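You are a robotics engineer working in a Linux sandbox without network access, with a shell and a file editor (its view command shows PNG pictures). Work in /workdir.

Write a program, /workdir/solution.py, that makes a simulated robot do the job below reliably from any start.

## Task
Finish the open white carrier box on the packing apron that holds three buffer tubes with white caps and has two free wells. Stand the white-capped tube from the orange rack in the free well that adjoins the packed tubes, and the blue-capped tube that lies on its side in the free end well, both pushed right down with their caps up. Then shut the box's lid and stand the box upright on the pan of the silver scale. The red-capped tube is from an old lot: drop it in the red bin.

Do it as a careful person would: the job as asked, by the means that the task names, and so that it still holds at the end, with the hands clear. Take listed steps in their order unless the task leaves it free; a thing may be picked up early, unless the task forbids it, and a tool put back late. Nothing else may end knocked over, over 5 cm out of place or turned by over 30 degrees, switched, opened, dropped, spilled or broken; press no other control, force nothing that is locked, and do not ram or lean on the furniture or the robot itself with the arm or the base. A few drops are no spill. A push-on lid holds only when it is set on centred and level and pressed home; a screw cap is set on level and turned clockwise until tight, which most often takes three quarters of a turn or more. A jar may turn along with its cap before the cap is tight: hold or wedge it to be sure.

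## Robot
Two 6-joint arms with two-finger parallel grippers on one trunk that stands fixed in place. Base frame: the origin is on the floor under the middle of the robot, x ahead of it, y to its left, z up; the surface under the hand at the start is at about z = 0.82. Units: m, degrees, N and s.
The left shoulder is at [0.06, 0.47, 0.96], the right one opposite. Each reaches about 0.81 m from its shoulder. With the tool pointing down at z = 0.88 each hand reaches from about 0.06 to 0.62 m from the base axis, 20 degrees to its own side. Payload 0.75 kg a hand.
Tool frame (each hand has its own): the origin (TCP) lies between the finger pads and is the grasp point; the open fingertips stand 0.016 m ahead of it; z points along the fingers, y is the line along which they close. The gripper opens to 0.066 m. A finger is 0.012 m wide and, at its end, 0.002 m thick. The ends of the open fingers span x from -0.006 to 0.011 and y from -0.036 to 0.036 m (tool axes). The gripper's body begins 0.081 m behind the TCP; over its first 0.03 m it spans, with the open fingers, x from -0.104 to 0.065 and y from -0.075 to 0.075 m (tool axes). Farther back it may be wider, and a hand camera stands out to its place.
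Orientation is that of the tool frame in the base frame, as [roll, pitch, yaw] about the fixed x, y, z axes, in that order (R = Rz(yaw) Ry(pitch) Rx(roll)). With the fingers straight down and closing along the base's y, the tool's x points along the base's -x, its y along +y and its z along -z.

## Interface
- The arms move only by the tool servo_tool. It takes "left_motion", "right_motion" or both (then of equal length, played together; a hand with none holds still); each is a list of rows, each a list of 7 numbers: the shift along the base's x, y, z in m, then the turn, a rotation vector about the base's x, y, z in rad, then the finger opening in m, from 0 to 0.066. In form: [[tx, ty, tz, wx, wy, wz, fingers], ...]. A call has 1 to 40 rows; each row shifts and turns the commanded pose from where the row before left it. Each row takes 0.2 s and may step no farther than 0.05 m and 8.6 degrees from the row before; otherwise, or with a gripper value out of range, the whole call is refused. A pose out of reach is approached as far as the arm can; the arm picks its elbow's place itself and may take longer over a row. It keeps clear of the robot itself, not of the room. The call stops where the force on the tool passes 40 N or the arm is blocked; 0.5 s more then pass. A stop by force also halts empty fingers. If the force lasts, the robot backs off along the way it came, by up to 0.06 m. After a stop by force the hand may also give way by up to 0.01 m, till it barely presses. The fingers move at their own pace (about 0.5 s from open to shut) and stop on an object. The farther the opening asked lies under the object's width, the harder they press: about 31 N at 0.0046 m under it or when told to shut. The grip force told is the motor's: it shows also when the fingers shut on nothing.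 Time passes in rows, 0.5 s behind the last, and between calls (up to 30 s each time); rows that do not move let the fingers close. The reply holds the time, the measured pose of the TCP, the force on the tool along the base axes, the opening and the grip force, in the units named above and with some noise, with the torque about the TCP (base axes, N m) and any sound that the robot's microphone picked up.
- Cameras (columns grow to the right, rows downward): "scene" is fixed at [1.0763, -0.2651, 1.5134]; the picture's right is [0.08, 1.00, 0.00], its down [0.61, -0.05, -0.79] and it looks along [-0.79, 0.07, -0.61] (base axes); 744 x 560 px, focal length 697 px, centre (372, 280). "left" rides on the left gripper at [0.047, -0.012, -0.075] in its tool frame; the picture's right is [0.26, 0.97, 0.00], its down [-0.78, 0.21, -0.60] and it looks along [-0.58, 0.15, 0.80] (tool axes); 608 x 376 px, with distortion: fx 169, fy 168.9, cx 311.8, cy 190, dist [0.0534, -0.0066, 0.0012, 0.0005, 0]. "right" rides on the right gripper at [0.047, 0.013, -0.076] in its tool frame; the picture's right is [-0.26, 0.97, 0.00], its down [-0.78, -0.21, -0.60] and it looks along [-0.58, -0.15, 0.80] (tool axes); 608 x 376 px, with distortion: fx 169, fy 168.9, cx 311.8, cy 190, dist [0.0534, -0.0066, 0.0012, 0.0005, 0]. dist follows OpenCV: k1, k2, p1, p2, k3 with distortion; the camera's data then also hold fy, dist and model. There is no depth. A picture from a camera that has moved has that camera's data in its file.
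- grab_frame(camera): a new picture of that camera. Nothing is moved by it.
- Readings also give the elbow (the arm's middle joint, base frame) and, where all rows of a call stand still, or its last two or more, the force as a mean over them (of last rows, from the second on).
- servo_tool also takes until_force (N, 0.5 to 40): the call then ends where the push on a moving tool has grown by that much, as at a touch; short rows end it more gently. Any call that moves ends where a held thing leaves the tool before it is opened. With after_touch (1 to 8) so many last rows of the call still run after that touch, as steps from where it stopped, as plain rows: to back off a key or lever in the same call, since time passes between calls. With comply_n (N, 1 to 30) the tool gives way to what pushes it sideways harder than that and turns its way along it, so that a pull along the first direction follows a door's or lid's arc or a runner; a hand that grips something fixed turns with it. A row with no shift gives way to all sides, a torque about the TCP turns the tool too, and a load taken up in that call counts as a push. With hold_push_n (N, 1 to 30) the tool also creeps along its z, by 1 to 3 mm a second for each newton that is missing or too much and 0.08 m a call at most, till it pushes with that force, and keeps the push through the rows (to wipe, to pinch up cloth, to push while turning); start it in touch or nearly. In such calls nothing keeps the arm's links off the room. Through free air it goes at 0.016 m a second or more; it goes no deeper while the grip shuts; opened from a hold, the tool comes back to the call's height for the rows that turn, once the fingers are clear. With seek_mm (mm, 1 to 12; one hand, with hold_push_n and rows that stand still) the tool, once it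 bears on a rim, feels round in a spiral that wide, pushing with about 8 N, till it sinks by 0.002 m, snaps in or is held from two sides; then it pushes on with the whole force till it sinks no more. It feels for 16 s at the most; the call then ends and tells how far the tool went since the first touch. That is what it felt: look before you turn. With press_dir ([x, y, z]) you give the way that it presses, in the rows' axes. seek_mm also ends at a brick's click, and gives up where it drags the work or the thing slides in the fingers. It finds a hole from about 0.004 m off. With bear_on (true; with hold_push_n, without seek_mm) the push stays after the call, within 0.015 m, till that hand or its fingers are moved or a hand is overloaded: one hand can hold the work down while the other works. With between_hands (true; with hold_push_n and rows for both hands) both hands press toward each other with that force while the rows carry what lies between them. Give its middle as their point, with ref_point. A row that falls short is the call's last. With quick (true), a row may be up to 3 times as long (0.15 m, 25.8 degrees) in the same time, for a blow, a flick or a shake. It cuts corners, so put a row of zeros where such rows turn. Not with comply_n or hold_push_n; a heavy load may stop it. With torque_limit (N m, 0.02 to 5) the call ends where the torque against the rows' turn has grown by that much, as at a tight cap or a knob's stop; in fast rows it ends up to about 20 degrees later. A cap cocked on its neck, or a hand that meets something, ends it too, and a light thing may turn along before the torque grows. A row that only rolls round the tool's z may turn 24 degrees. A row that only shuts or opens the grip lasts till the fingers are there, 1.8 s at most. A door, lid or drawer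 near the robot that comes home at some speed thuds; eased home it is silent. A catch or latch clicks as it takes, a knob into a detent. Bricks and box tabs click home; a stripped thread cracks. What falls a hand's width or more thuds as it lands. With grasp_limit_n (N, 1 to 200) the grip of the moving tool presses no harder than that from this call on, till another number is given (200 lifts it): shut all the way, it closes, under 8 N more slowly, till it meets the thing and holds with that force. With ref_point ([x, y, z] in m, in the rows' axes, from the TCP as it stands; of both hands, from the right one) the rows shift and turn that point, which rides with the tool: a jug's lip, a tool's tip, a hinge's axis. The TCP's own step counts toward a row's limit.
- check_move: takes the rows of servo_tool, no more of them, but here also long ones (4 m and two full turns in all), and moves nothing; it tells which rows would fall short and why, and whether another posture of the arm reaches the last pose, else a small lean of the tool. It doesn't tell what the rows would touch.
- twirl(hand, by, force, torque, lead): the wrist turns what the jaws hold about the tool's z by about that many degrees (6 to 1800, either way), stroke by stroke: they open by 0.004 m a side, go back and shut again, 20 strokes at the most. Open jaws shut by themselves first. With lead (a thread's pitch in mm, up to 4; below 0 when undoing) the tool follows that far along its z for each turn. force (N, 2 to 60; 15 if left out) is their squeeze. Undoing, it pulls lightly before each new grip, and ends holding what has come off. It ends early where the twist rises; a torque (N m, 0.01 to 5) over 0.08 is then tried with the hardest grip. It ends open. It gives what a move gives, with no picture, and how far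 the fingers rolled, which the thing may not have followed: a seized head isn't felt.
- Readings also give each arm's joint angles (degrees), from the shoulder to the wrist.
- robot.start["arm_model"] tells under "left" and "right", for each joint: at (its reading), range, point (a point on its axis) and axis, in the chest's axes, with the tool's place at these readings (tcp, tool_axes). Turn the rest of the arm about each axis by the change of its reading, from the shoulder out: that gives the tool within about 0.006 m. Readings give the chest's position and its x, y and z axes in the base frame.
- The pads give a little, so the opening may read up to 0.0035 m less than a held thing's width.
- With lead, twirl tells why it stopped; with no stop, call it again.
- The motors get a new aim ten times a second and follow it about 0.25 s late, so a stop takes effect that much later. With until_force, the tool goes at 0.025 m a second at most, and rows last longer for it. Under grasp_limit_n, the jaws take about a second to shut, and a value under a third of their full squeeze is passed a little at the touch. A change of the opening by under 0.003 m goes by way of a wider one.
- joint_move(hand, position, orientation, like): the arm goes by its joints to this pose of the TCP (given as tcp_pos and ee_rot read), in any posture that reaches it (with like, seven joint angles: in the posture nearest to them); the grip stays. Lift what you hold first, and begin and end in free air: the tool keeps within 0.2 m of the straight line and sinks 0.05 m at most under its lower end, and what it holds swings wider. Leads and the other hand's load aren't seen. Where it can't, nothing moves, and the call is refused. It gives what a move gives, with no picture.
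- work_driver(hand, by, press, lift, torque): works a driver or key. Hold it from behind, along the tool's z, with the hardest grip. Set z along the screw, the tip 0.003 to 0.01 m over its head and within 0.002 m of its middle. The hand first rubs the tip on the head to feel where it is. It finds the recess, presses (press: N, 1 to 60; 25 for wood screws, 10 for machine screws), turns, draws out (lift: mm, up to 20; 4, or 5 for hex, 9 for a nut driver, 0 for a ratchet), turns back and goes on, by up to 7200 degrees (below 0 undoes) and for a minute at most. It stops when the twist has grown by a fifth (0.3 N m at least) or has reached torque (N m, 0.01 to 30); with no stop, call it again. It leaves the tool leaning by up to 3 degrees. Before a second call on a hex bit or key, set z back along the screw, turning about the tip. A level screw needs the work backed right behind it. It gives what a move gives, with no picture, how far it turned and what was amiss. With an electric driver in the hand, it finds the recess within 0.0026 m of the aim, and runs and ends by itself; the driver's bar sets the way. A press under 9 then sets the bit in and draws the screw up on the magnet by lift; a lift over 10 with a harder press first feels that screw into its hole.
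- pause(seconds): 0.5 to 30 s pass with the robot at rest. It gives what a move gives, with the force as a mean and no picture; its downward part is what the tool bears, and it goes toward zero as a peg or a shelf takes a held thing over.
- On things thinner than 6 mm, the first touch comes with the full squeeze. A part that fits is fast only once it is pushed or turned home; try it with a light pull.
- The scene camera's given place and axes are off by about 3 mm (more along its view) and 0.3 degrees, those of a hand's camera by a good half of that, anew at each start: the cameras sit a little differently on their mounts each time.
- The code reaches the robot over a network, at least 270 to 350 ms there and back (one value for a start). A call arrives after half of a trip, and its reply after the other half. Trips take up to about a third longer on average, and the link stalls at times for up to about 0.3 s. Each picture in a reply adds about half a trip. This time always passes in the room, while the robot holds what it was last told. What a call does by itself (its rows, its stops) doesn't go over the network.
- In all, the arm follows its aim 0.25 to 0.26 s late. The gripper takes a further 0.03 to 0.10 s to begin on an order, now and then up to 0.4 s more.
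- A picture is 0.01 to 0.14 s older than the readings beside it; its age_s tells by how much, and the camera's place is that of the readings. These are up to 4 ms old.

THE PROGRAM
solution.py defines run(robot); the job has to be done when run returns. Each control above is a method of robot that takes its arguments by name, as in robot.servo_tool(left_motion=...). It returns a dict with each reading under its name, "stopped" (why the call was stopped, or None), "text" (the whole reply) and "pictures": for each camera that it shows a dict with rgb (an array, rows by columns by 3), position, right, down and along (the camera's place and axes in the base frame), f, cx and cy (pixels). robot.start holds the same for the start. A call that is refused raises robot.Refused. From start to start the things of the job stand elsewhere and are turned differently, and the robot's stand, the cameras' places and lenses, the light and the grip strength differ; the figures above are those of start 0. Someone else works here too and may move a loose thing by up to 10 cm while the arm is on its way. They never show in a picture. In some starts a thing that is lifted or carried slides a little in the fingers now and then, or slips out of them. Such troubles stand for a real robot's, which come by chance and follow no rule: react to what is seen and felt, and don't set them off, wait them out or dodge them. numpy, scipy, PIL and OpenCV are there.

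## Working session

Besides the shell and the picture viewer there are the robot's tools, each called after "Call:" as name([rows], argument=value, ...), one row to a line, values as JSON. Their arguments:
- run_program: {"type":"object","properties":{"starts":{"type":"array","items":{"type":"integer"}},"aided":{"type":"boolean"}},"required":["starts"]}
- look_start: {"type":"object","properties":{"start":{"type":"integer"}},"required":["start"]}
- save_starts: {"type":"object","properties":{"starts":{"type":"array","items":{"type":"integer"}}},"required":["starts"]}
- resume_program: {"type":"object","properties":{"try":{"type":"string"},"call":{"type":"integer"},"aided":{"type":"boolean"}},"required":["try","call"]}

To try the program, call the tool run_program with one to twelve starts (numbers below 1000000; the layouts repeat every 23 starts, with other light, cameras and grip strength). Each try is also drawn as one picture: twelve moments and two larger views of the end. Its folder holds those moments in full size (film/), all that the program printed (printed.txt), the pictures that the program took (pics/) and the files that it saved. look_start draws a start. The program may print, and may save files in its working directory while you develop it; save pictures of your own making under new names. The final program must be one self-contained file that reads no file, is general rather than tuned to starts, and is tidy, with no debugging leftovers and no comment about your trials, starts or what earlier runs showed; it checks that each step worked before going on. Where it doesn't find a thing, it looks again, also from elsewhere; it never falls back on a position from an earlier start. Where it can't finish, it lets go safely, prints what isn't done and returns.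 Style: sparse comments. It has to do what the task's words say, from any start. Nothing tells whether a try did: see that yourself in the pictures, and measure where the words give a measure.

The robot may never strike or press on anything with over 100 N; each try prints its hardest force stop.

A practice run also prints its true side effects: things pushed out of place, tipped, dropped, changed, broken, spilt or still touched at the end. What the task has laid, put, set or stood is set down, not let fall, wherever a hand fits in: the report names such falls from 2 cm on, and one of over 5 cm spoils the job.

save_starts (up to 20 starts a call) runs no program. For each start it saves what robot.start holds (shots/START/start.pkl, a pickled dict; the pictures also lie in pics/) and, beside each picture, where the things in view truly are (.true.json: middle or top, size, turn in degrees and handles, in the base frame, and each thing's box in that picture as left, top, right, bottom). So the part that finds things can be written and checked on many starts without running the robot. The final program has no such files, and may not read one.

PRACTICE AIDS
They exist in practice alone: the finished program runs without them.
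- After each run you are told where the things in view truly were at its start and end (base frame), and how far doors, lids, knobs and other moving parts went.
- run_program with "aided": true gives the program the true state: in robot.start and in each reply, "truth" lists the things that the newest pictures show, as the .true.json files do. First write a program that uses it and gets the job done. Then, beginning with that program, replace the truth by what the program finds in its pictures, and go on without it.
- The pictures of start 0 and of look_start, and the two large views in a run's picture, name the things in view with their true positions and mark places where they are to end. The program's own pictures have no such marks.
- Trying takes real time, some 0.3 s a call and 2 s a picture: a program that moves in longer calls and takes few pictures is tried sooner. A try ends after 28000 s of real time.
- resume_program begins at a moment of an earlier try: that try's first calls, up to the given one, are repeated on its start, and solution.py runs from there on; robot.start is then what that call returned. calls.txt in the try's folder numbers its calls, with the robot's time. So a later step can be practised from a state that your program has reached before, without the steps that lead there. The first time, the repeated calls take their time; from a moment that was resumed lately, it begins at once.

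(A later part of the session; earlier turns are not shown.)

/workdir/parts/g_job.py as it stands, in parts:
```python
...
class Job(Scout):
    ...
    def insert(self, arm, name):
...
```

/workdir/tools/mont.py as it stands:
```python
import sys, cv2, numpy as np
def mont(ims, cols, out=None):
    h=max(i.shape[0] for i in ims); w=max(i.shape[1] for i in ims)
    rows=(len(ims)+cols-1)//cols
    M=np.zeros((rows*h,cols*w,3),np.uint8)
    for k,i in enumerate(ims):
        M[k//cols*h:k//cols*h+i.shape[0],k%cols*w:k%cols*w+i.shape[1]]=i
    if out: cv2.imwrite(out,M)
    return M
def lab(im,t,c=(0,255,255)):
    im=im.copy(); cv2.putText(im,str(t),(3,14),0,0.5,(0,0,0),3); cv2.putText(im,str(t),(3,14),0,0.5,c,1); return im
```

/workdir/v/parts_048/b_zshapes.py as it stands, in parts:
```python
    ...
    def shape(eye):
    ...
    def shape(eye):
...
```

```bash
cd /workdir; cat parts/b_zfit.py parts/b_zshapes.py
```

```text
# ---------------------------------------------------------------- fitting shapes to edges
# An edge sample is a row: point, tangent, direction of its brighter side (or 0), channel, weight,
# and the weight with which it is missed if the picture lacks it.

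def edge_rows(points, tangents, bright=None, channel=GREY, weight=1.0, due=1.0):
    rows = np.zeros((len(points), 12))
    rows[:, :3], rows[:, 3:6], rows[:, 9:] = points, unit(tangents), (channel, weight, due * weight)
    if bright is not None:
        rows[:, 6:9] = bright
    return rows


def segment(a, b, *look, step=2.5 * MM, **more):
    a, b = np.asarray(a, float), np.asarray(b, float)
    n = max(2, round(norm(b - a) / step))
    return edge_rows(a + np.outer((np.arange(n) + 0.5) / n, b - a), b - a, *look, **more)


def ring(centre, radius, outward=0, n=16, **look):
    """A level circle; outward is 1 if it is brighter outside, -1 if inside."""
    a = np.arange(n) * 2 * np.pi / n
    spokes = np.c_[np.cos(a), np.sin(a), 0 * a]
    return edge_rows(centre + radius * spokes, np.cross(Z, spokes), outward * spokes, **look)


def clear_of_plates(rows, eye, plates):
    """The samples that no plate (corner, side, side) hides from the eye."""
    sight, keep = eye - rows[:, :3], np.ones(len(rows), bool)
    for corner, u, v in plates:
        n = np.cross(u, v)
        s = (corner - rows[:, :3]) @ n / (sight @ n + 1e-18)
        hit = rows[:, :3] + s[:, None] * sight - corner
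        a, b = hit @ u / (u @ u), hit @ v / (v @ v)
        keep &= ~((s * np.linalg.norm(sight, axis=1) > 1.5 * MM) & (s < 1) & (a > 0) & (a < 1) & (b > 0) & (b < 1))
    return rows[keep]


def projected(view, pose, rows):
    """Pixels, picture normals and polarities of the samples."""
    points, tangents, bright = rows[:, :3], 0.2 * MM * rows[:, 3:6], 0.2 * MM * rows[:, 6:9]
    at, along, toward = view.project(pose @ np.array([points, points + tangents, points + bright]))
    normal = unit((along - at)[:, ::-1] * (-1, 1))
    return at, normal, np.sign(((toward - at) * normal).sum(1))


def in_picture(view, pose, rows):
    """The samples that are in sight, and their projection."""
    at, normal, polarity = projected(view, pose, rows)
    ahead = (view.pose.inv @ (pose @ rows[:, :3]))[:, 2] > 0.015
    keep = view.sees(at, 3) & ahead
    return rows[keep], at[keep], normal[keep], polarity[keep]


def pixel_jacobian(view, pose, points):
    base = view.project(pose @ points)
    return np.stack([(view.project(pose.nudged(1e-5 * e) @ points) - base) / 1e-5 for e in np.eye(6)], -1)


def find_edges(view, rows, at, normal, polarity, reach):
    """Offset along the normal of the likeliest edge near each sample, and its strength (0 to 1)."""
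    steps = np.arange(-reach - 1.5, reach + 1.6, 0.5)
    profile = np.zeros((len(rows), len(steps)), np.float32)
    tangent = normal[:, ::-1] * (1, -1)
    for channel in np.unique(rows[:, 9]).astype(int):
        image, m = view.channels[channel], rows[:, 9] == channel
        line = at[m, None] + steps[:, None] * normal[m, None]
        profile[m] = sum(sample(image, line + s * tangent[m, None], cv2.INTER_CUBIC) for s in (-1, 0, 1)) / 3
    slope = profile[:, 2:] - profile[:, :-2]
    slope = np.where(polarity[:, None] == 0, np.abs(slope), slope * polarity[:, None])
    left, mid, right, steps = slope[:, :-2], slope[:, 1:-1], slope[:, 2:], steps[2:-2]
    strength = np.maximum(mid, 0) / (np.abs(mid) + 0.03 / view.softness ** 2)
    merit = np.where((mid >= left) & (mid >= right), np.sqrt(np.maximum(mid, 0)), 0) * np.exp(-(steps / reach) ** 2)
    i, best = np.arange(len(rows)), merit.argmax(1)
    l, m, r = left[i, best], mid[i, best], right[i, best]
    offset = steps[best] + 0.25 * np.clip((l - r) / np.minimum(l - 2 * m + r, -1e-6), -1, 1)
    return offset, np.where(merit[i, best] > 0, strength[i, best], 0)


class Fit:
    def __init__(self, pose, cov, score, seen, cost):
        self.pose, self.cov, self.score, self.seen, self.cost = pose, cov, score, seen, cost
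        self.merit = score - 0.006 * cost


def fit(shape, views, prior, cov, begin=None, reaches=(4, 3, 2, 1.5, 1.5)):
    """Moves a shape from its prior pose onto the edges in the views."""
    pose, known = begin or prior, np.linalg.inv(cov)
    for reach in reaches:
        J, offsets, weights, seen, glaring = [np.zeros((0, 6))], [[]], [[]], 0.0, 0.0
        for view in views:
            rows, at, normal, polarity = in_picture(view, pose, shape(pose.inv @ view.pose.p))
            if len(rows):
                offset, strength = find_edges(view, rows, at, normal, polarity, reach)
                J.append(np.einsum("ni,nij->nj", normal, pixel_jacobian(view, pose, rows[:, :3])))
                offsets.append(offset)
                weights.append(strength * rows[:, 10])
                seen += rows[:, 11].sum()
                glaring += rows[:, 11] @ view.glare[tuple(np.round(at).astype(int).T[::-1])]
        J, offsets, weights = np.vstack(J), np.concatenate(offsets), np.concatenate(weights)
        d, pull = np.zeros(6), prior.minus(pose)
        for width in np.linspace(reach, 0.3 * reach, 4):
            w = weights / (1 + ((offsets - J @ d) / width) ** 2) ** 2
            info = J.T @ (w[:, None] * J) + known
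            d = np.linalg.solve(info, J.T @ (w * offsets) + known @ pull)
        pose = pose.nudged(d)
    score = (weights * np.exp(-((offsets - J @ d) / 0.9) ** 2)).sum() / max(seen - 0.7 * glaring, 12)
    away = pose.minus(prior)
    return Fit(pose, np.linalg.inv(info), score, seen, away @ known @ away)


def agreement(view, rows, pixels, normal, polarity, blur):
    """How well the picture's slopes suit the samples, for many trial placings at once."""
    u = np.clip(pixels[..., 0] + 0.5, 0, view.width - 1).astype(int)
    v = np.clip(pixels[..., 1] + 0.5, 0, view.height - 1).astype(int)
    slope = view.slopes(blur)[rows[:, 9].astype(int), v, u]
    across = slope[..., 0] * normal[:, 0] + slope[..., 1] * normal[:, 1]
    across = np.where(polarity == 0, np.abs(across), np.maximum(across * polarity, 0))
    return across ** 2 @ rows[:, 10]


def search(shape, views, prior, cov, tries=16000, keep=6):
    """Like fit, but first tries poses from all over the prior."""
    random, root, known = np.random.default_rng(0), np.linalg.cholesky(cov), np.linalg.inv(cov)
    sights = [(view, *in_picture(view, prior, shape(prior.inv @ view.pose.p))) for view in views]
    sights = [(view, *[a[::1 + len(a) // 130] for a in rest]) for view, *rest in sights if len(rest[0])]
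    if not sights:
        return Fit(prior, cov, 0.0, 0.0, 0.0)
    J = np.concatenate([pixel_jacobian(view, prior, rows[:, :3]) for view, rows, *_ in sights]).reshape(-1, 6)
    motion = J.T @ J / len(J)

    def rate(nudges, blur):
        turns, total = Rotation.from_rotvec(nudges[:, 3:]).as_matrix(), 0
        for view, rows, _, normal, polarity in sights:
            pixels = view.project(prior @ (rows[:, :3] @ turns.transpose(0, 2, 1) + nudges[:, None, :3]))
            total += agreement(view, rows, pixels, normal, polarity, blur)
        return total / sum(s[1][:, 10].sum() for s in sights) - 0.002 * (nudges @ known * nudges).sum(1)

    def peaks(nudges, scores, n, apart):
        found = []
        while len(found) < n and scores.max() > -9:
            found.append(nudges[scores.argmax()])
            d = nudges - found[-1]
            scores = np.where((d @ motion * d).sum(1) < apart ** 2, -9, scores)
        return np.array(found)

    nudges = random.standard_normal((tries, 6)) @ root.T * 1.15
    nudges = peaks(nudges, np.concatenate([rate(part, 2.0) for part in np.array_split(nudges, 8)]), 5 * keep, 3)
    for size in (1.2, 0.6):
        near = np.linalg.cholesky(np.linalg.inv(motion / size ** 2 + 4 * known))
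        trials = nudges[:, None] + np.vstack([np.zeros(6), random.standard_normal((60, 6)) @ near.T])
        scores = rate(trials.reshape(-1, 6), 1.2).reshape(len(nudges), -1)
        nudges = trials[np.arange(len(nudges)), scores.argmax(1)]
    fits = [fit(shape, views, prior, cov, prior.nudged(d), (3, 2, 1.5)) for d in peaks(nudges, scores.max(1), keep, 2)]
    best = max(fits, key=lambda f: f.merit)
    return fit(shape, views, prior, cov, best.pose, (2.5, 2, 1.5, 1.5))


def clutter(view, shape, pose):
    """How busy the picture is right around a shape, from 0 to 1."""
    inside = np.zeros_like(view.free)
    at = projected(view, pose, shape(pose.inv @ view.pose.p))[0]
    cv2.fillConvexPoly(inside, cv2.convexHull(np.round(at).astype(np.int32)), 1)
    apart = cv2.distanceTransform(1 - inside, cv2.DIST_L2, 3)
    around = view.slopes(1.6)[GREY][(apart > 4) & (apart < 14) & (view.free > 0)]
    return float((around ** 2).sum() / max(len(around), 1))


def hunt(view, shape, rest, spot, pixels, doubt, keep=8):
    """Fits of a shape that rests like `rest` at any heading, with a spot of it at one of the pixels; best first.

    The doubt in the camera's pose leaves the shape some play in distance and tilt."""
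    level, trials = (rest @ spot)[2], []
    tiles = (pixels // (view.f[0] / 8)) @ (1000, 1)
    for tile in np.unique(tiles):
        choices = pixels[tiles == tile]
        centre, yaw = choices.mean(0), 0.0
        middle, places = view.onto(centre, level), view.onto(choices, level)
        while yaw < 360:
            R = about(Z, yaw) @ rest.R
            pose = Pose(middle - R @ spot, R)
            rows = shape(pose.inv @ view.pose.p)
            rows = rows[::1 + len(rows) // 70]
            at, normal, polarity = projected(view, pose, rows)
            scores = agreement(view, rows, at + (choices - centre)[:, None], normal, polarity, 1.6) / rows[:, 10].sum()
            trials.append((scores.max(), Pose(places[scores.argmax()] - R @ spot, R)))
            yaw += np.clip(500 / np.ptp(at, axis=0).max(), 5, 15)
    picked = []
    for _, pose in sorted(trials, key=lambda trial: -trial[0]):
        if all(norm(pose.p - p.p) > 0.01 or norm(rotvec(pose.R @ p.R.T)) > 0.6 for p in picked):
            picked.append(pose)
        if len(picked) == 4 * keep:
            break
    cov = level_spread(rest, [0.003, 0.003, 0.002], [1, 1, 5])

    def ranked(fits):
        for found in fits:
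            unseen = 1 - found.seen / shape(found.pose.inv @ view.pose.p)[:, 11].sum()
            found.merit -= 0.4 * clutter(view, shape, found.pose) + 0.6 * max(unseen - 0.15, 0)
        return sorted(fits, key=lambda found: -found.merit)

    def play(pose):
        sight = np.r_[unit(-(pose.inv @ view.pose.p)), 0, 0, 0]
        motion = np.kron(np.eye(2), pose.R) @ carrier(view.pose, pose)
        sizes = np.sqrt(np.diag(motion @ doubt @ motion.T))
        return cov + np.outer(sight, sight) * sizes[2] ** 2 + level_spread(pose, 0, np.degrees(sizes[3:]) * (1, 1, 0))

    fits = ranked([fit(shape, [view], pose, cov, reaches=(3, 2, 1.5)) for pose in picked])
    return ranked([search(shape, [view], found.pose, play(found.pose), 1500, 2) for found in fits[:keep]])


def level_spread(pose, shift, degrees):
    """A covariance given along the base's axes, in the axes of a pose."""
    axes = np.kron(np.eye(2), pose.R)
    return axes.T @ spread(shift, degrees) @ axes


def spread(shift, degrees):
    """Covariance of a pose in its own axes."""
    return np.diag(np.r_[np.ones(3) * shift, np.radians(np.ones(3) * degrees)] ** 2 + 1e-12)


def carrier(source, target):
    """Takes a small motion of a frame to that of another frame that is rigid with it."""
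    d = target.inv @ source
    return np.block([[d.R, np.cross(d.p, d.R.T).T], [np.zeros((3, 3)), d.R]])


# ---------------------------------------------------------------- the things
# The carrier's frame: origin under its middle, x toward the hinge, y toward the packed end.

BENCH = 0.82
THINGS = RACK, SCALE, BIN, BOX, SPARE, WHITE_TUBE, BLUE_TUBE, RED_TUBE = (
    "rack", "scale", "bin", "box", "spare box", "white-capped tube", "blue-capped tube", "red-capped tube")
BOX_X, BOX_Y, BOX_TOP, CARD = 11 * MM, 40 * MM, 51 * MM, 0.6 * MM
PITCH, WELL_FLOOR, WELL_MOUTH = 15 * MM, 2 * MM, 32.5 * MM
LID, FLAP = 22 * MM, 11 * MM
TUBE, CAP, CAP_R, BODY_R = 47 * MM, 9 * MM, 6.5 * MM, 5.25 * MM
STRIPE = (28.7 * MM, 1.8 * MM, 32.8 * MM)


def lid_axes(lid):
    a = np.radians(lid)
    return np.array([-np.cos(a), 0, np.sin(a)]), np.array([-np.sin(a), 0, -np.cos(a)])


def box_plates(lid):
    a, b, h = BOX_X - CARD / 2, BOX_Y - CARD / 2, BOX_TOP
    out, inward = lid_axes(lid)
    hinge = np.array([BOX_X, -b, h])
    return [(np.array([-a, -b, 0]), 2 * b * Y, h * Z), (np.array([a, -b, 0]), 2 * b * Y, h * Z),
            (np.array([-a, -b, 0]), 2 * a * X, h * Z), (np.array([-a, b, 0]), 2 * a * X, h * Z),
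            (hinge, 2 * b * Y, LID * out), (hinge + LID * out, 2 * b * Y, FLAP * inward)]


def cap_rings(tubes):
    return [ring((0, (2 - i) * PITCH, WELL_FLOOR + TUBE), 6.2 * MM, -1, 14) for i in range(tubes)]


def box_shape(tubes, lid=120.0):
    a, b, h, c = BOX_X, BOX_Y, BOX_TOP, CARD
    level, thick, reach = STRIPE
    rim = [segment((c - a, c - b, h), (c - a, b - c, h), -X)]
    rim += [segment((c - a, s * (b - c), h), (a - c, s * (b - c), h), s * Y, step=1.5 * MM) for s in (-1, 1)]
    stripe = [segment((-a, -reach, level + s * thick / 2), (-a, reach, level + s * thick / 2), -s * Z, BLUE, 0.7)
              for s in (-1, 1)]
    stripe += [segment((-a, s * reach, level - thick / 3), (-a, s * reach, level + thick / 3), -s * Y, BLUE, 2.5)
               for s in (-1, 1)]

    def shape(eye):
        front, back, ends = eye[0] < -a, eye[0] > a, [eye[1] < -b, eye[1] > b]
        parts = rim + cap_rings(tubes) if lid > 45 else []
        if eye[0] < -a - 0.25 * norm(eye - level * Z):
            parts += stripe
        for sx, side in ((-1, front), (1, back)):
            if side:
                parts.append(segment((sx * a, -b, 0), (sx * a, b, 0), weight=0.6))
            for sy, end in zip((-1, 1), ends):
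                if side or end:
                    parts.append(segment((sx * a, sy * b, 0), (sx * a, sy * b, h), weight=0.7))
        for sy, end in zip((-1, 1), ends):
            if end:
                parts.append(segment((-a, sy * b, 0), (a, sy * b, 0), weight=0.6))
        out, _ = lid_axes(lid)
        corners = [np.array([a, s * b, h]) for s in (-1, 1)]
        parts += [segment(p, p + LID * out, weight=0.4) for p in corners]
        parts.append(segment(corners[0] + LID * out, corners[1] + LID * out, weight=0.4))
        if lid <= 45 or back:
            parts.append(segment(*corners, weight=0.4))
        return clear_of_plates(np.vstack(parts), eye, box_plates(lid))

    return shape


FEET = np.array([(x, y, 0) for x in (-14, 14) for y in (-58, 58)]) * MM


def spare_shape(eye):
    """The other box, by the black fixture that it stands in."""
    parts, wall = [segment((-BOX_X, -BOX_Y, BOX_TOP), (-BOX_X, BOX_Y, BOX_TOP), weight=0.5)], 0.021 * Z
    for out, along, inner in ((21.5 * MM * X, 66.5 * MM * Y, BOX_X * X), (66.5 * MM * Y, 21.5 * MM * X, BOX_Y * Y)):
        for s in (-1, 1):
            near = (eye - s * out) @ (s * out) > 0
            middle, side = s * out - 0.006 * Z * near, (BOX_X, BOX_Y, 0) - inner
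            parts.append(segment(middle - along, middle + along, s * out + (eye - middle) * near, step=5 * MM))
            if near:
                parts.append(segment(s * inner + wall - side, s * inner + wall + side, Z, weight=1.5))
    parts.append(segment((0.022, -BOX_Y, 0.07), (0.022, BOX_Y, 0.07), weight=0.3))
    parts += [segment((s * BOX_X, t * BOX_Y, 0.022), (s * BOX_X, t * BOX_Y, BOX_TOP), weight=0.5)
              for s in (-1, 1) for t in (-1, 1)]
    return clear_of_plates(np.vstack(parts), eye, box_plates(120)[:5])


# A tube's frame: origin in the middle of its cap, z away from its tip. The label's blue band goes only part way round.
TIP, BAND = (CAP / 2 - TUBE) * Z, -28.8 * MM * Z


def tube_shape(channel=None, upright=False):
    """The cap's colour is in the channel; a white cap that stands upright is brightest on top."""
    look = {} if channel is None else {"channel": channel}

    def shape(eye):
        across = unit(eye * (1, 1, 0))
        side, parts = np.cross(Z, across), []
        for radius, low, high, cap in ((BODY_R, TIP, -CAP / 2 * Z, False), (CAP_R, -CAP / 2 * Z, CAP / 2 * Z, True)):
            near = min(radius / norm(eye[:2]), 0.9)
            for s in (-1, 1):
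                out = radius * (near * across + s * np.sqrt(1 - near ** 2) * side)
                parts.append(segment(out + low, out + high, -out if cap and look else None,
                                     step=(1.2 if cap else 2) * MM, **(look if cap else {})))
        lit = upright and not look and unit(eye)[2] > 0.25
        for radius, level, up in ((BODY_R, TIP[2], -1), (CAP_R, -CAP / 2, -1), (CAP_R, CAP / 2, 1)):
            cap = radius == CAP_R
            if lit and up > 0:
                parts.append(ring(level * Z, 6.2 * MM, -1, 24))
                continue
            rows = ring(level * Z, radius, n=24, **(look if cap else {}))
            rows[:, 6:9] = -up * Z * bool(cap and look)
            far = (eye[2] - level) * up > 0 and (up > 0 or not cap)
            parts.append(rows[rows[:, :3] @ across / radius * (-1 if far else 1) > 0.3])
        for s in (-1, 1):
            rows = ring(BAND + s * 1.1 * MM * Z, BODY_R, n=24, channel=BLUE, due=0.25)
            rows[:, 6:9] = -s * Z
            parts.append(rows[rows[:, :3] @ across > 0.4 * BODY_R])
        return np.vstack(parts)

    return shape


RACK_X, RACK_Y, RACK_TOP = 68 * MM, 29 * MM, 22 * MM
RACK_HOLES = np.array([(26 * MM * i, 13 * MM * j, RACK_TOP) for i in range(-2, 3) for j in (-1, 1)])


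def rack_shape(eye):
    parts = [ring(hole, 6.3 * MM, 1, 8, weight=0.7) for hole in RACK_HOLES]
    for out, along in ((RACK_X * X, RACK_Y * Y), (RACK_Y * Y, RACK_X * X)):
        for out in (out, -out):
            level = 0 * Z if (eye - out) @ out > 0 else RACK_TOP * Z
            parts.append(segment(out - along + level, out + along + level, -out - (eye - level) * (level[2] == 0),
                                 ORANGE, step=5 * MM))
    return np.vstack(parts)


# The scale's frame: x away from its display.
SCALE_X, SCALE_Y, SCALE_TOP, PAN = 77 * MM, 69.5 * MM, 18 * MM, np.array([18, 0, 18]) * MM


def scale_shape(_eye):
    r, up = 19 * MM, SCALE_TOP * Z
    parts = [ring(up + np.array([-58, -45, 2]) * MM, 9 * MM, 1, 12)]
    for s in (-1, 1):
        parts += [segment(up + (r - SCALE_X, s * SCALE_Y, 0), up + (SCALE_X - r, s * SCALE_Y, 0), step=6 * MM),
                  segment(up + (s * SCALE_X, r - SCALE_Y, 0), up + (s * SCALE_X, SCALE_Y - r, 0), step=6 * MM),
                  segment(up + (-0.058 + s * 0.012, -0.03, 0), up + (-0.058 + s * 0.012, 0.03, 0), step=6 * MM),
                  segment(up + (-0.07, s * 0.03, 0), up + (-0.046, s * 0.03, 0), step=6 * MM)]
        for t in (-1, 1):
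            arc = ring(up + (s * (SCALE_X - r), t * (SCALE_Y - r), 0), r, n=20)
            parts.append(arc[(s * arc[:, 4] > 0.1) & (-t * arc[:, 3] > 0.1)])
    return np.vstack(parts)


# The bin's frame: y away from its low end.
BIN_CORNERS = MM * np.array([(i * x, j * y, z) for x, y, z in ((46, 65, 0), (48.5, 67.5, 68))
                             for i in (-1, 1) for j in (-1, 1)])


def bin_shape(eye):
    middle = BIN_CORNERS.mean(0)
    sight = (BIN_CORNERS - eye) @ aligning(Z, middle - eye)
    outline = BIN_CORNERS[cv2.convexHull((sight[:, :2] / sight[:, 2:]).astype(np.float32), returnPoints=False)[:, 0]]
    return np.vstack([segment(a, b, 2 * middle - a - b, RED, step=7 * MM)
                      for a, b in zip(outline, np.roll(outline, 1, 0)) if min(a[2], b[2]) == 0 or max(a[1], b[1]) > 0])


# Sections of a finger, from its tip back: the tool's z, the least and the greatest x, the thickness.
FINGER = np.array([[16, -2, 8.5, 2], [-20, -10, 19, 12], [-52, -17, 30, 19], [-60, -16, 26, 19]]) * MM


def finger_corners(width, side):
    return np.array([(x, side * (width / 2 + t), z)
                     for z, low, high, thick in FINGER for x in (low, high) for t in (0, thick)])


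def finger_points(width):
    points = []
    for z in np.linspace(FINGER[0, 0], -0.08, 13):
        low, high, thick = (np.interp(-z, -FINGER[:, 0], column) for column in FINGER.T[1:])
        across = np.linspace(low, high, int((high - low) / 0.009) + 2)
        points += [(x, side * (width / 2 + t), z) for x in across for side in (-1, 1) for t in (0, thick)]
    return np.array(points)


def finger_shape(width):
    parts = []
    for s in (-1, 1):
        low, high, low_back, high_back = np.array(
            [(-1.3, 0, 16), (8.3, 0, 16), (-11.1, 2.4 * s, -14), (14.4, 13.6 * s, -14)]) * MM + s * width / 2 * Y
        parts += [segment(low, high, Z - s * Y, step=1.4 * MM), segment(low, low_back, -X - s * Y, step=3.2 * MM),
                  segment(high, high_back, X, step=3.2 * MM)]
    return lambda eye: np.vstack(parts)


def block_points(low, high, step=0.02):
    axes = [np.linspace(a, b, int((b - a) / step) + 2) for a, b in zip(low, high)]
    return np.stack(np.meshgrid(*axes), -1).reshape(-1, 3)


HAND_PARTS = [block_points(np.array(low) * MM, np.array(high) * MM) for low, high in (
    ((-22, -75, -125), (30, 75, -81)), ((35, -24, -100), (65, 24, -75)),
    ((-104, -23, -125), (-25, 23, -81)), ((-35, -35, -235), (35, 35, -130)))]
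HAND_BODY = np.vstack(HAND_PARTS)
```

```bash
cd /workdir; cat parts/e_rig.py parts/b_view.py
```

```text
# ---------------------------------------------------------------- the robot among the things

SIDES = ("left", "right")
PARKED = np.radians([-5, -50, 120, 0, 90, 0])
NEAR_SIDE, HEADROOM = 0.51, 0.1  # beyond the near side stand fixtures that are not all known
CAPS = {WHITE_TUBE: None, BLUE_TUBE: BLUE, RED_TUBE: RED}
BLOCKS = {BOX: [((-BOX_X, -BOX_Y, 0), (BOX_X, BOX_Y, BOX_TOP))],
          "lid": [((0.016, -BOX_Y, 0.056), (0.023, BOX_Y, 0.072)), ((0.0125, -BOX_Y, 0.072), (0.02, BOX_Y, 0.076))],
          SPARE: [((-0.022, -0.067, -0.006), (0.022, 0.067, 0)), ((-0.023, -0.047, 0), (0.023, 0.047, 0.076))],
          RACK: [((-RACK_X, -RACK_Y, 0), (RACK_X, RACK_Y, RACK_TOP))],
          SCALE: [((-SCALE_X, -SCALE_Y, 0), (SCALE_X, SCALE_Y, SCALE_TOP))],
          BIN: [((-0.052, -0.072, 0), (0.052, 0.072, 0.07))],
          **{tube: [((-CAP_R, -CAP_R, TIP[2]), (CAP_R, CAP_R, CAP / 2))] for tube in CAPS}}


def cheapest(options, what, most=12):
    cost, *choice = min(options, key=lambda option: option[0], default=(np.inf,))
    PLAN(what, cost, choice)
    if not cost < most:
        raise Unreachable(f"no way to {what}")
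    return choice


class Rig:
    def __init__(self, robot):
        self.robot, self.state, self.world, self.lid = robot, robot.start, World(), 120.0
        self.arms = {side: Arm(self, side) for side in SIDES}
        self.world.put("scene camera", View(robot.start["pictures"]["scene"]).pose, spread([0.003, 0.003, 0.005], 0.3))

    def other(self, arm):
        return self.arms[SIDES[arm.side == "left"]]

    def free_arms(self):
        return [arm for arm in self.arms.values() if not arm.load]

    def look(self, source, picture=None):
        view = View(picture or self.robot.grab_frame(camera=source)["pictures"][source])
        if source in self.arms:
            self.world.loosen(source, np.full(6, 0.015))
        view.camera = source + " camera"
        view.pose, view.unmasked = self.world.pose(view.camera), view.free.copy()
        for arm in self.arms.values():
            parts = [arm.tool @ finger_corners(arm.width, side) for side in (-1, 1)]
            if arm.side != source:
                joints, thick = arm.chain.links(arm.q)[2], 0.04 * np.vstack([np.eye(3), -np.eye(3)])
                parts += [arm.tool @ part for part in HAND_PARTS]
                parts += [np.vstack([joints[a] + thick, joints[b] + thick]) for a, b in ((1, 2), (2, 4))]
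            for points in parts:
                points = points[(view.pose.inv @ points)[:, 2] > 0.01]
                if len(points) > 2:
                    cover(view.free, view.project(points), 0, 2)
        return view

    def match(self, view, name, shape, loose=0.0, noise=(0.25 * MM, 0.4), begin=None):
        """Fits a thing's shape in a view, as far as the world and a further covariance let it move."""
        view.pose = self.world.pose(view.camera)
        prior, H = self.world.pose(name), self.world.between(name, view.camera)[1]
        cov = H @ self.world.cov @ H.T + spread(*noise) + loose
        if begin:
            found = fit(shape, [view], prior, cov, begin, (3, 2, 1.5, 1.5))
        else:
            rows = in_picture(view, prior, shape(prior.inv @ view.pose.p))[0][::5]
            J = pixel_jacobian(view, prior, rows[:, :3]).reshape(-1, 6)
            play = np.sqrt((J @ cov * J).sum() / max(len(rows), 1))
            tries, keep = int(np.clip(150 * play ** 2, 400, 20000)), 2 + int(min(play, 8) / 2)
            found = search(shape, [view], prior, cov, tries, keep)
        found.loose, found.revision = loose, (H, cov, found.pose.minus(prior), found.cov)
        return found

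    def observe(self, view, name, shape, least, wider=(), **options):
        """Lets the world learn from a view of a thing, which may have moved by one of the wider covariances.

        Gives the fit's merit beyond the least that is accepted, or 0."""
        found = self.match(view, name, shape, **options)
        for loose in wider:
            if found.merit < least + 0.2:
                moved = self.match(view, name, shape, loose, **options)
                found = moved if moved.merit > found.merit + 0.025 else found
        TRACE(self, view, name, shape, found, least)
        if found.merit > least:
            self.world.blur(name, found.loose)
            self.world.revise(*found.revision)
        return max(found.merit - least, 0)

    def calibrate(self, arm, view):
        view.free, masked = view.unmasked, view.free
        self.observe(view, arm.side, finger_shape(arm.width), 0.55, noise=(0.4 * MM, 0.05))
        view.free, view._slopes = masked, {}

    def body(self, arm, q):
        """Points on the hand and the arm behind the fingers, with their radii."""
        joints = arm.chain.links(q)[2]
        limbs = np.vstack([np.linspace(joints[1], joints[2], 6), np.linspace(joints[2], joints[4], 9)])
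        return np.vstack([arm.tool_at(q) @ HAND_BODY, limbs]), np.r_[np.zeros(len(HAND_BODY)), np.full(15, 0.045)]

    def surroundings(self, arm, skip=(), others=(), depth=np.inf):
        """A function that gives the distance of points from the bench, the things and the other arm's postures."""
        blocks = [(self.world.pose(name).inv, *np.array(block)) for name in THINGS
                  if self.world.knows(name) and name not in skip and name != arm.load
                  for block in BLOCKS[name] + BLOCKS["lid"] * (name == BOX and self.lid > 45)]
        other, trees = self.other(arm), []
        for q in others:
            points, radii = self.body(other, q)
            tree = cKDTree(np.vstack([points, other.tool_at(q) @ self.tips(other)]))
            trees.append((tree, np.pad(radii, (0, tree.n - len(radii)))))

        def distance(points, bench=BENCH):
            gaps = [points[:, 2] - bench, np.hypot(*points[:, :2].T) - 0.05, depth - points[:, 0]]
            for tree, radii in trees:
                apart, nearest = tree.query(points)
                gaps.append(apart - radii[nearest] - 0.012)
            for inverse, low, high in blocks:
                d = np.abs(inverse @ points - (low + high) / 2) - (high - low) / 2
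                gaps.append(np.linalg.norm(np.maximum(d, 0), axis=1) + np.minimum(d.max(1), 0))
            return np.min(gaps, 0)

        return distance

    def tips(self, arm, width=None):
        """Points on the fingers and on what they hold, in the tool's frame."""
        held = [self.world.value[arm.load] @ block_points(*BLOCKS[arm.load][0])] if arm.load else []
        return np.vstack([finger_points(arm.width if width is None else width), *held])

    def room(self, arm, q, distance, tips, bench=BENCH):
        """Clearance of the hand's body and of its tips."""
        points, radii = self.body(arm, q)
        return (distance(points) - radii).min(), distance(arm.tool_at(q) @ tips, bench).min()

    def cost(self, arm, goal, distance, tips, gap, approach=None):
        """How awkward a pose is, with the fingers wanted a gap away from everything but the bench.

        The pose that it is approached from, given as a shift, must be in reach too."""
        q = arm.joints(goal)
        if q is None or (approach is not None and arm.joints(goal.shifted(approach)) is None):
            return np.inf
        body, tip = self.room(arm, q, distance, tips, 0.0)
        return arm.chain.strain(q) + np.exp((0.012 - body) / 0.008) + np.exp((gap - tip) / 0.002)

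    def park(self, arm):
        if np.abs(arm.q - PARKED).max() > 0.1:
            self.travel(arm, PARKED)

    def park_both(self):
        for arm in sorted(self.arms.values(), key=lambda arm: -arm.tool.p[2]):
            self.park(arm)

    def travel(self, arm, goal, opening=None, clear=0.04):
        """Goes to a pose or to joint angles, and back again if it is stopped on the way."""
        goal = arm.joints(goal) if isinstance(goal, Pose) else goal
        if goal is None:
            raise Unreachable(f"the {arm.side} arm does not reach")
        path = [arm.q] + self.route(arm, goal, opening, clear)
        if not arm.follow(path[1:], opening):
            arm.grip(arm.opening)  # shows whether a load has slipped out here
            reached = np.argmin([norm(q - arm.q) for q in path])
            arm.follow(path[max(reached - 1, 0)::-1])
            raise Failed(f"the {arm.side} arm was stopped on its way")
        if np.abs(arm.q - goal).max() > 0.35:
            arm.untangle(PARKED)
            raise Failed(f"the {arm.side} arm got into another posture")

    def route(self, arm, goal, opening, clear):
        """The lowest way to joint angles that keeps clear of everything."""
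        distance, tips = self.surroundings(arm, others=[self.other(arm).q]), self.tips(arm, opening)
        ends = [min(self.room(arm, q, distance, tips)) for q in (arm.q, goal)]
        best, least = (-np.inf, None), []
        for points in (arm.tool @ tips, arm.tool_at(goal) @ tips):
            least.append((BENCH + HEADROOM - points[:, 2].min()) * (points[:, 0].max() > NEAR_SIDE))
        for lift in (0, 0.02, 0.04, 0.065, 0.1, 0.15, 0.22):
            over = [self.raised(arm, q, max(lift, height)) for q, height in zip((arm.q, goal), least)]
            legs = zip([arm.q, *over], [*over, goal])
            path = [q for a, b in legs if np.abs(a - b).max() > 1e-4 for q in arm.sweep(a, b)] or [goal]
            places = np.array([arm.chain.forward(q).p for q in [arm.q] + path])
            gone = np.cumsum(np.linalg.norm(np.diff(places, axis=0), axis=1))
            wanted = np.minimum(np.minimum(ends[0] + 0.25 * gone, ends[1] + 0.25 * (gone[-1] - gone)) - 0.004, clear)
            spare = min(min(self.room(arm, q, distance, tips)) - w for q, w in zip(path, wanted))
            best = max(best, (spare, path), key=lambda pair: pair[0])
            if spare > 0:
                break
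        ROUTE(arm, lift, best[0], ends)
        if best[0] < -0.75 * clear:
            raise Unreachable(f"no clear way for the {arm.side} arm")
        return best[1]

    def raised(self, arm, q, height):
        """The hand straight above where it is at q, or else lifted from the shoulder, or else lifted less."""
        above = arm.joints(arm.tool_at(q).shifted(height * Z), q)
        if above is None or arm.chain.strain(above) > 0.3 + arm.chain.strain(q):
            above = q + np.eye(6)[1] * height / arm.chain.jacobian(q)[2, 1]
        return above if height < 0.005 or arm.chain.outreach(above) > OUTREACH else self.raised(arm, q, height / 2)


# ---------------------------------------------------------------- pictures

GREY, BLUE, RED, ORANGE = range(4)


def tints(image):
    """Each colour's logarithm, less what is usual for grey of that brightness in the picture."""
    logs, bright = np.log(image + 25), image.mean(axis=2)
    logs -= logs.mean(axis=2, keepdims=True)
    greyish, levels = np.ptp(logs, axis=2) < 0.33, np.linspace(15, 255, 17)
    groups = [logs[greyish & (np.abs(bright - level) < 8)] for level in levels]
    usual = np.array([(level, *np.median(group, axis=0)) for level, group in zip(levels, groups) if len(group) > 200])
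    return logs - np.dstack([np.interp(bright, usual[:, 0], usual[:, i]) for i in (1, 2, 3)]).astype(np.float32)


class View:
    """A picture with its camera; `pose` may be corrected once something known is seen."""

    def __init__(self, picture):
        self.rgb = np.asarray(picture["rgb"])
        self.height, self.width = self.rgb.shape[:2]
        axes = np.array([picture["right"], picture["down"], picture["along"]]).T
        self.pose = Pose(picture["position"], Rotation.from_matrix(axes).as_matrix())
        self.f = np.array([picture["f"], picture.get("fy", picture["f"])])
        self.centre = np.array([picture["cx"], picture["cy"]]) - 0.5
        self.dist = np.array(picture.get("dist", np.zeros(5)), float)
        self.free = np.ones((self.height, self.width), np.uint8)
        image = cv2.GaussianBlur(self.rgb.astype(np.float32), (0, 0), 0.6)
        grey = np.log(image.mean(axis=2) + 25)
        r, g, b = cv2.split(tints(image))
        self.channels = [grey, np.maximum(2 * b - r - g, -0.06), r - g - np.abs(g - b), (r + g) / 2 - b]
        self.glare = cv2.erode(image.min(axis=2), np.ones((3, 3), np.uint8)) > 248
        steepest = [np.percentile(np.hypot(*np.gradient(g)), 99) for g in (grey, cv2.GaussianBlur(grey, (0, 0), 2))]
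        self.softness = np.clip(2 / np.sqrt(max((steepest[0] / steepest[1]) ** 2 - 1, 0.1)), 1, 1.7)
        self._slopes = {}

    def project(self, points, pose=None):
        c = (pose or self.pose).inv @ points
        xy = c[..., :2] / np.maximum(c[..., 2:], 1e-4)
        x, y = xy[..., 0], xy[..., 1]
        r2 = np.minimum(x * x + y * y, 5.5)
        k1, k2, p1, p2, k3 = self.dist
        bent = xy * (1 + r2 * (k1 + r2 * (k2 + r2 * k3)))[..., None]
        x, y = np.clip(x, -2.4, 2.4), np.clip(y, -2.4, 2.4)
        bent += np.stack([2 * p1 * x * y + p2 * (r2 + 2 * x * x), p1 * (r2 + 2 * y * y) + 2 * p2 * x * y], -1)
        return np.clip(bent * self.f + self.centre, -3000, 3000)

    def ray(self, pixels):
        pixels = np.asarray(pixels, float)
        xy = ((pixels - self.centre) / self.f).reshape(-1, 1, 2)
        xy = cv2.undistortPoints(xy, np.eye(3), self.dist).reshape(pixels.shape)
        return unit(np.concatenate([xy, np.ones_like(xy[..., :1])], -1) @ self.pose.R.T)

    def onto(self, pixels, z):
        ray = self.ray(pixels)
        return self.pose.p + ray * (z - self.pose.p[2]) / np.minimum(ray[..., 2:], -1e-3)

    def sees(self, pixels, margin=2):
        u, v = np.round(pixels[..., 0]).astype(int), np.round(pixels[..., 1]).astype(int)
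        inside = (u >= margin) & (u < self.width - margin) & (v >= margin) & (v < self.height - margin)
        return inside & (self.free[np.clip(v, 0, self.height - 1), np.clip(u, 0, self.width - 1)] > 0)

    def patches(self, channel, size, contrast):
        """Marks the patches under a size that stand out in a channel; the darker ones if the contrast is negative."""
        image = cv2.GaussianBlur(self.channels[channel], (0, 0), 1) * np.sign(contrast)
        return cv2.morphologyEx(image, cv2.MORPH_TOPHAT, np.ones((size, size), np.uint8)) > abs(contrast)

    def contrast(self, places, radius, channel, sign=1, rank=-2):
        """By how much each place stands out from a level circle around it; from all but a sample of it, by default."""
        image = cv2.GaussianBlur(self.channels[channel], (0, 0), 0.7) * sign
        around = self.project(places[:, None] + ring(0 * Z, radius, n=12)[:, :3])
        rivals = np.sort(np.where(self.sees(around, 0), sample(image, around), -9))[:, rank]
        return sample(image, self.project(places[:, None]))[:, 0] - rivals

    def slopes(self, blur):
        """Each channel's slope, scaled toward unit length where it is strong."""
        if blur not in self._slopes:
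            soft = [cv2.GaussianBlur(c, (0, 0), blur) for c in self.channels]
            slope = np.array([np.dstack([cv2.Sobel(c, -1, 1, 0), cv2.Sobel(c, -1, 0, 1)]) / 8 for c in soft])
            size = np.linalg.norm(slope, axis=-1, keepdims=True)
            self._slopes[blur] = slope / (size + 0.02 / blur) * self.free[..., None]
        return self._slopes[blur]


def cover(mask, pixels, value, margin):
    hull = cv2.convexHull(np.round(pixels).astype(np.int32))
    cv2.fillConvexPoly(mask, hull, value)
    cv2.polylines(mask, [hull], True, value, 2 * margin + 1)


def sample(image, pixels, method=cv2.INTER_LINEAR):
    pixels = np.asarray(pixels, np.float32)
    grid = pixels.reshape(-1, pixels.shape[-2] if pixels.ndim > 1 else 1, 2)
    out = cv2.remap(image, grid, None, method, borderMode=cv2.BORDER_REPLICATE)
    return out.reshape(pixels.shape[:-1] + image.shape[2:])
```

```bash
cd /workdir; python - <<'E'
import sys; sys.path.insert(0,'tools')
from mont import *
import glob
d='runs/055_start169/'
fs=[d+'tr/150_172_l_box.jpg',d+'tr/153_173_r_box.jpg']+[d+'hunt/'+f for f in ['155_174_r_box.jpg','159_176_r_box.jpg','168_184_l_box.jpg','170_186_l_box.jpg']]
ims=[cv2.imread(f) for f in fs]
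print([i.shape for i in ims])
mont([lab(cv2.resize(i,(608,int(608*i.shape[0]/i.shape[1]))) if i.shape[1]>i.shape[0] else cv2.resize(i,(int(400*i.shape[1]/i.shape[0]),400)),f[-17:]) for i,f in zip(ims,fs)],3,'v/a.png')
E
```

```text
[(360, 360, 3), (360, 360, 3), (376, 608, 3), (376, 608, 3), (376, 608, 3), (376, 608, 3)]
```

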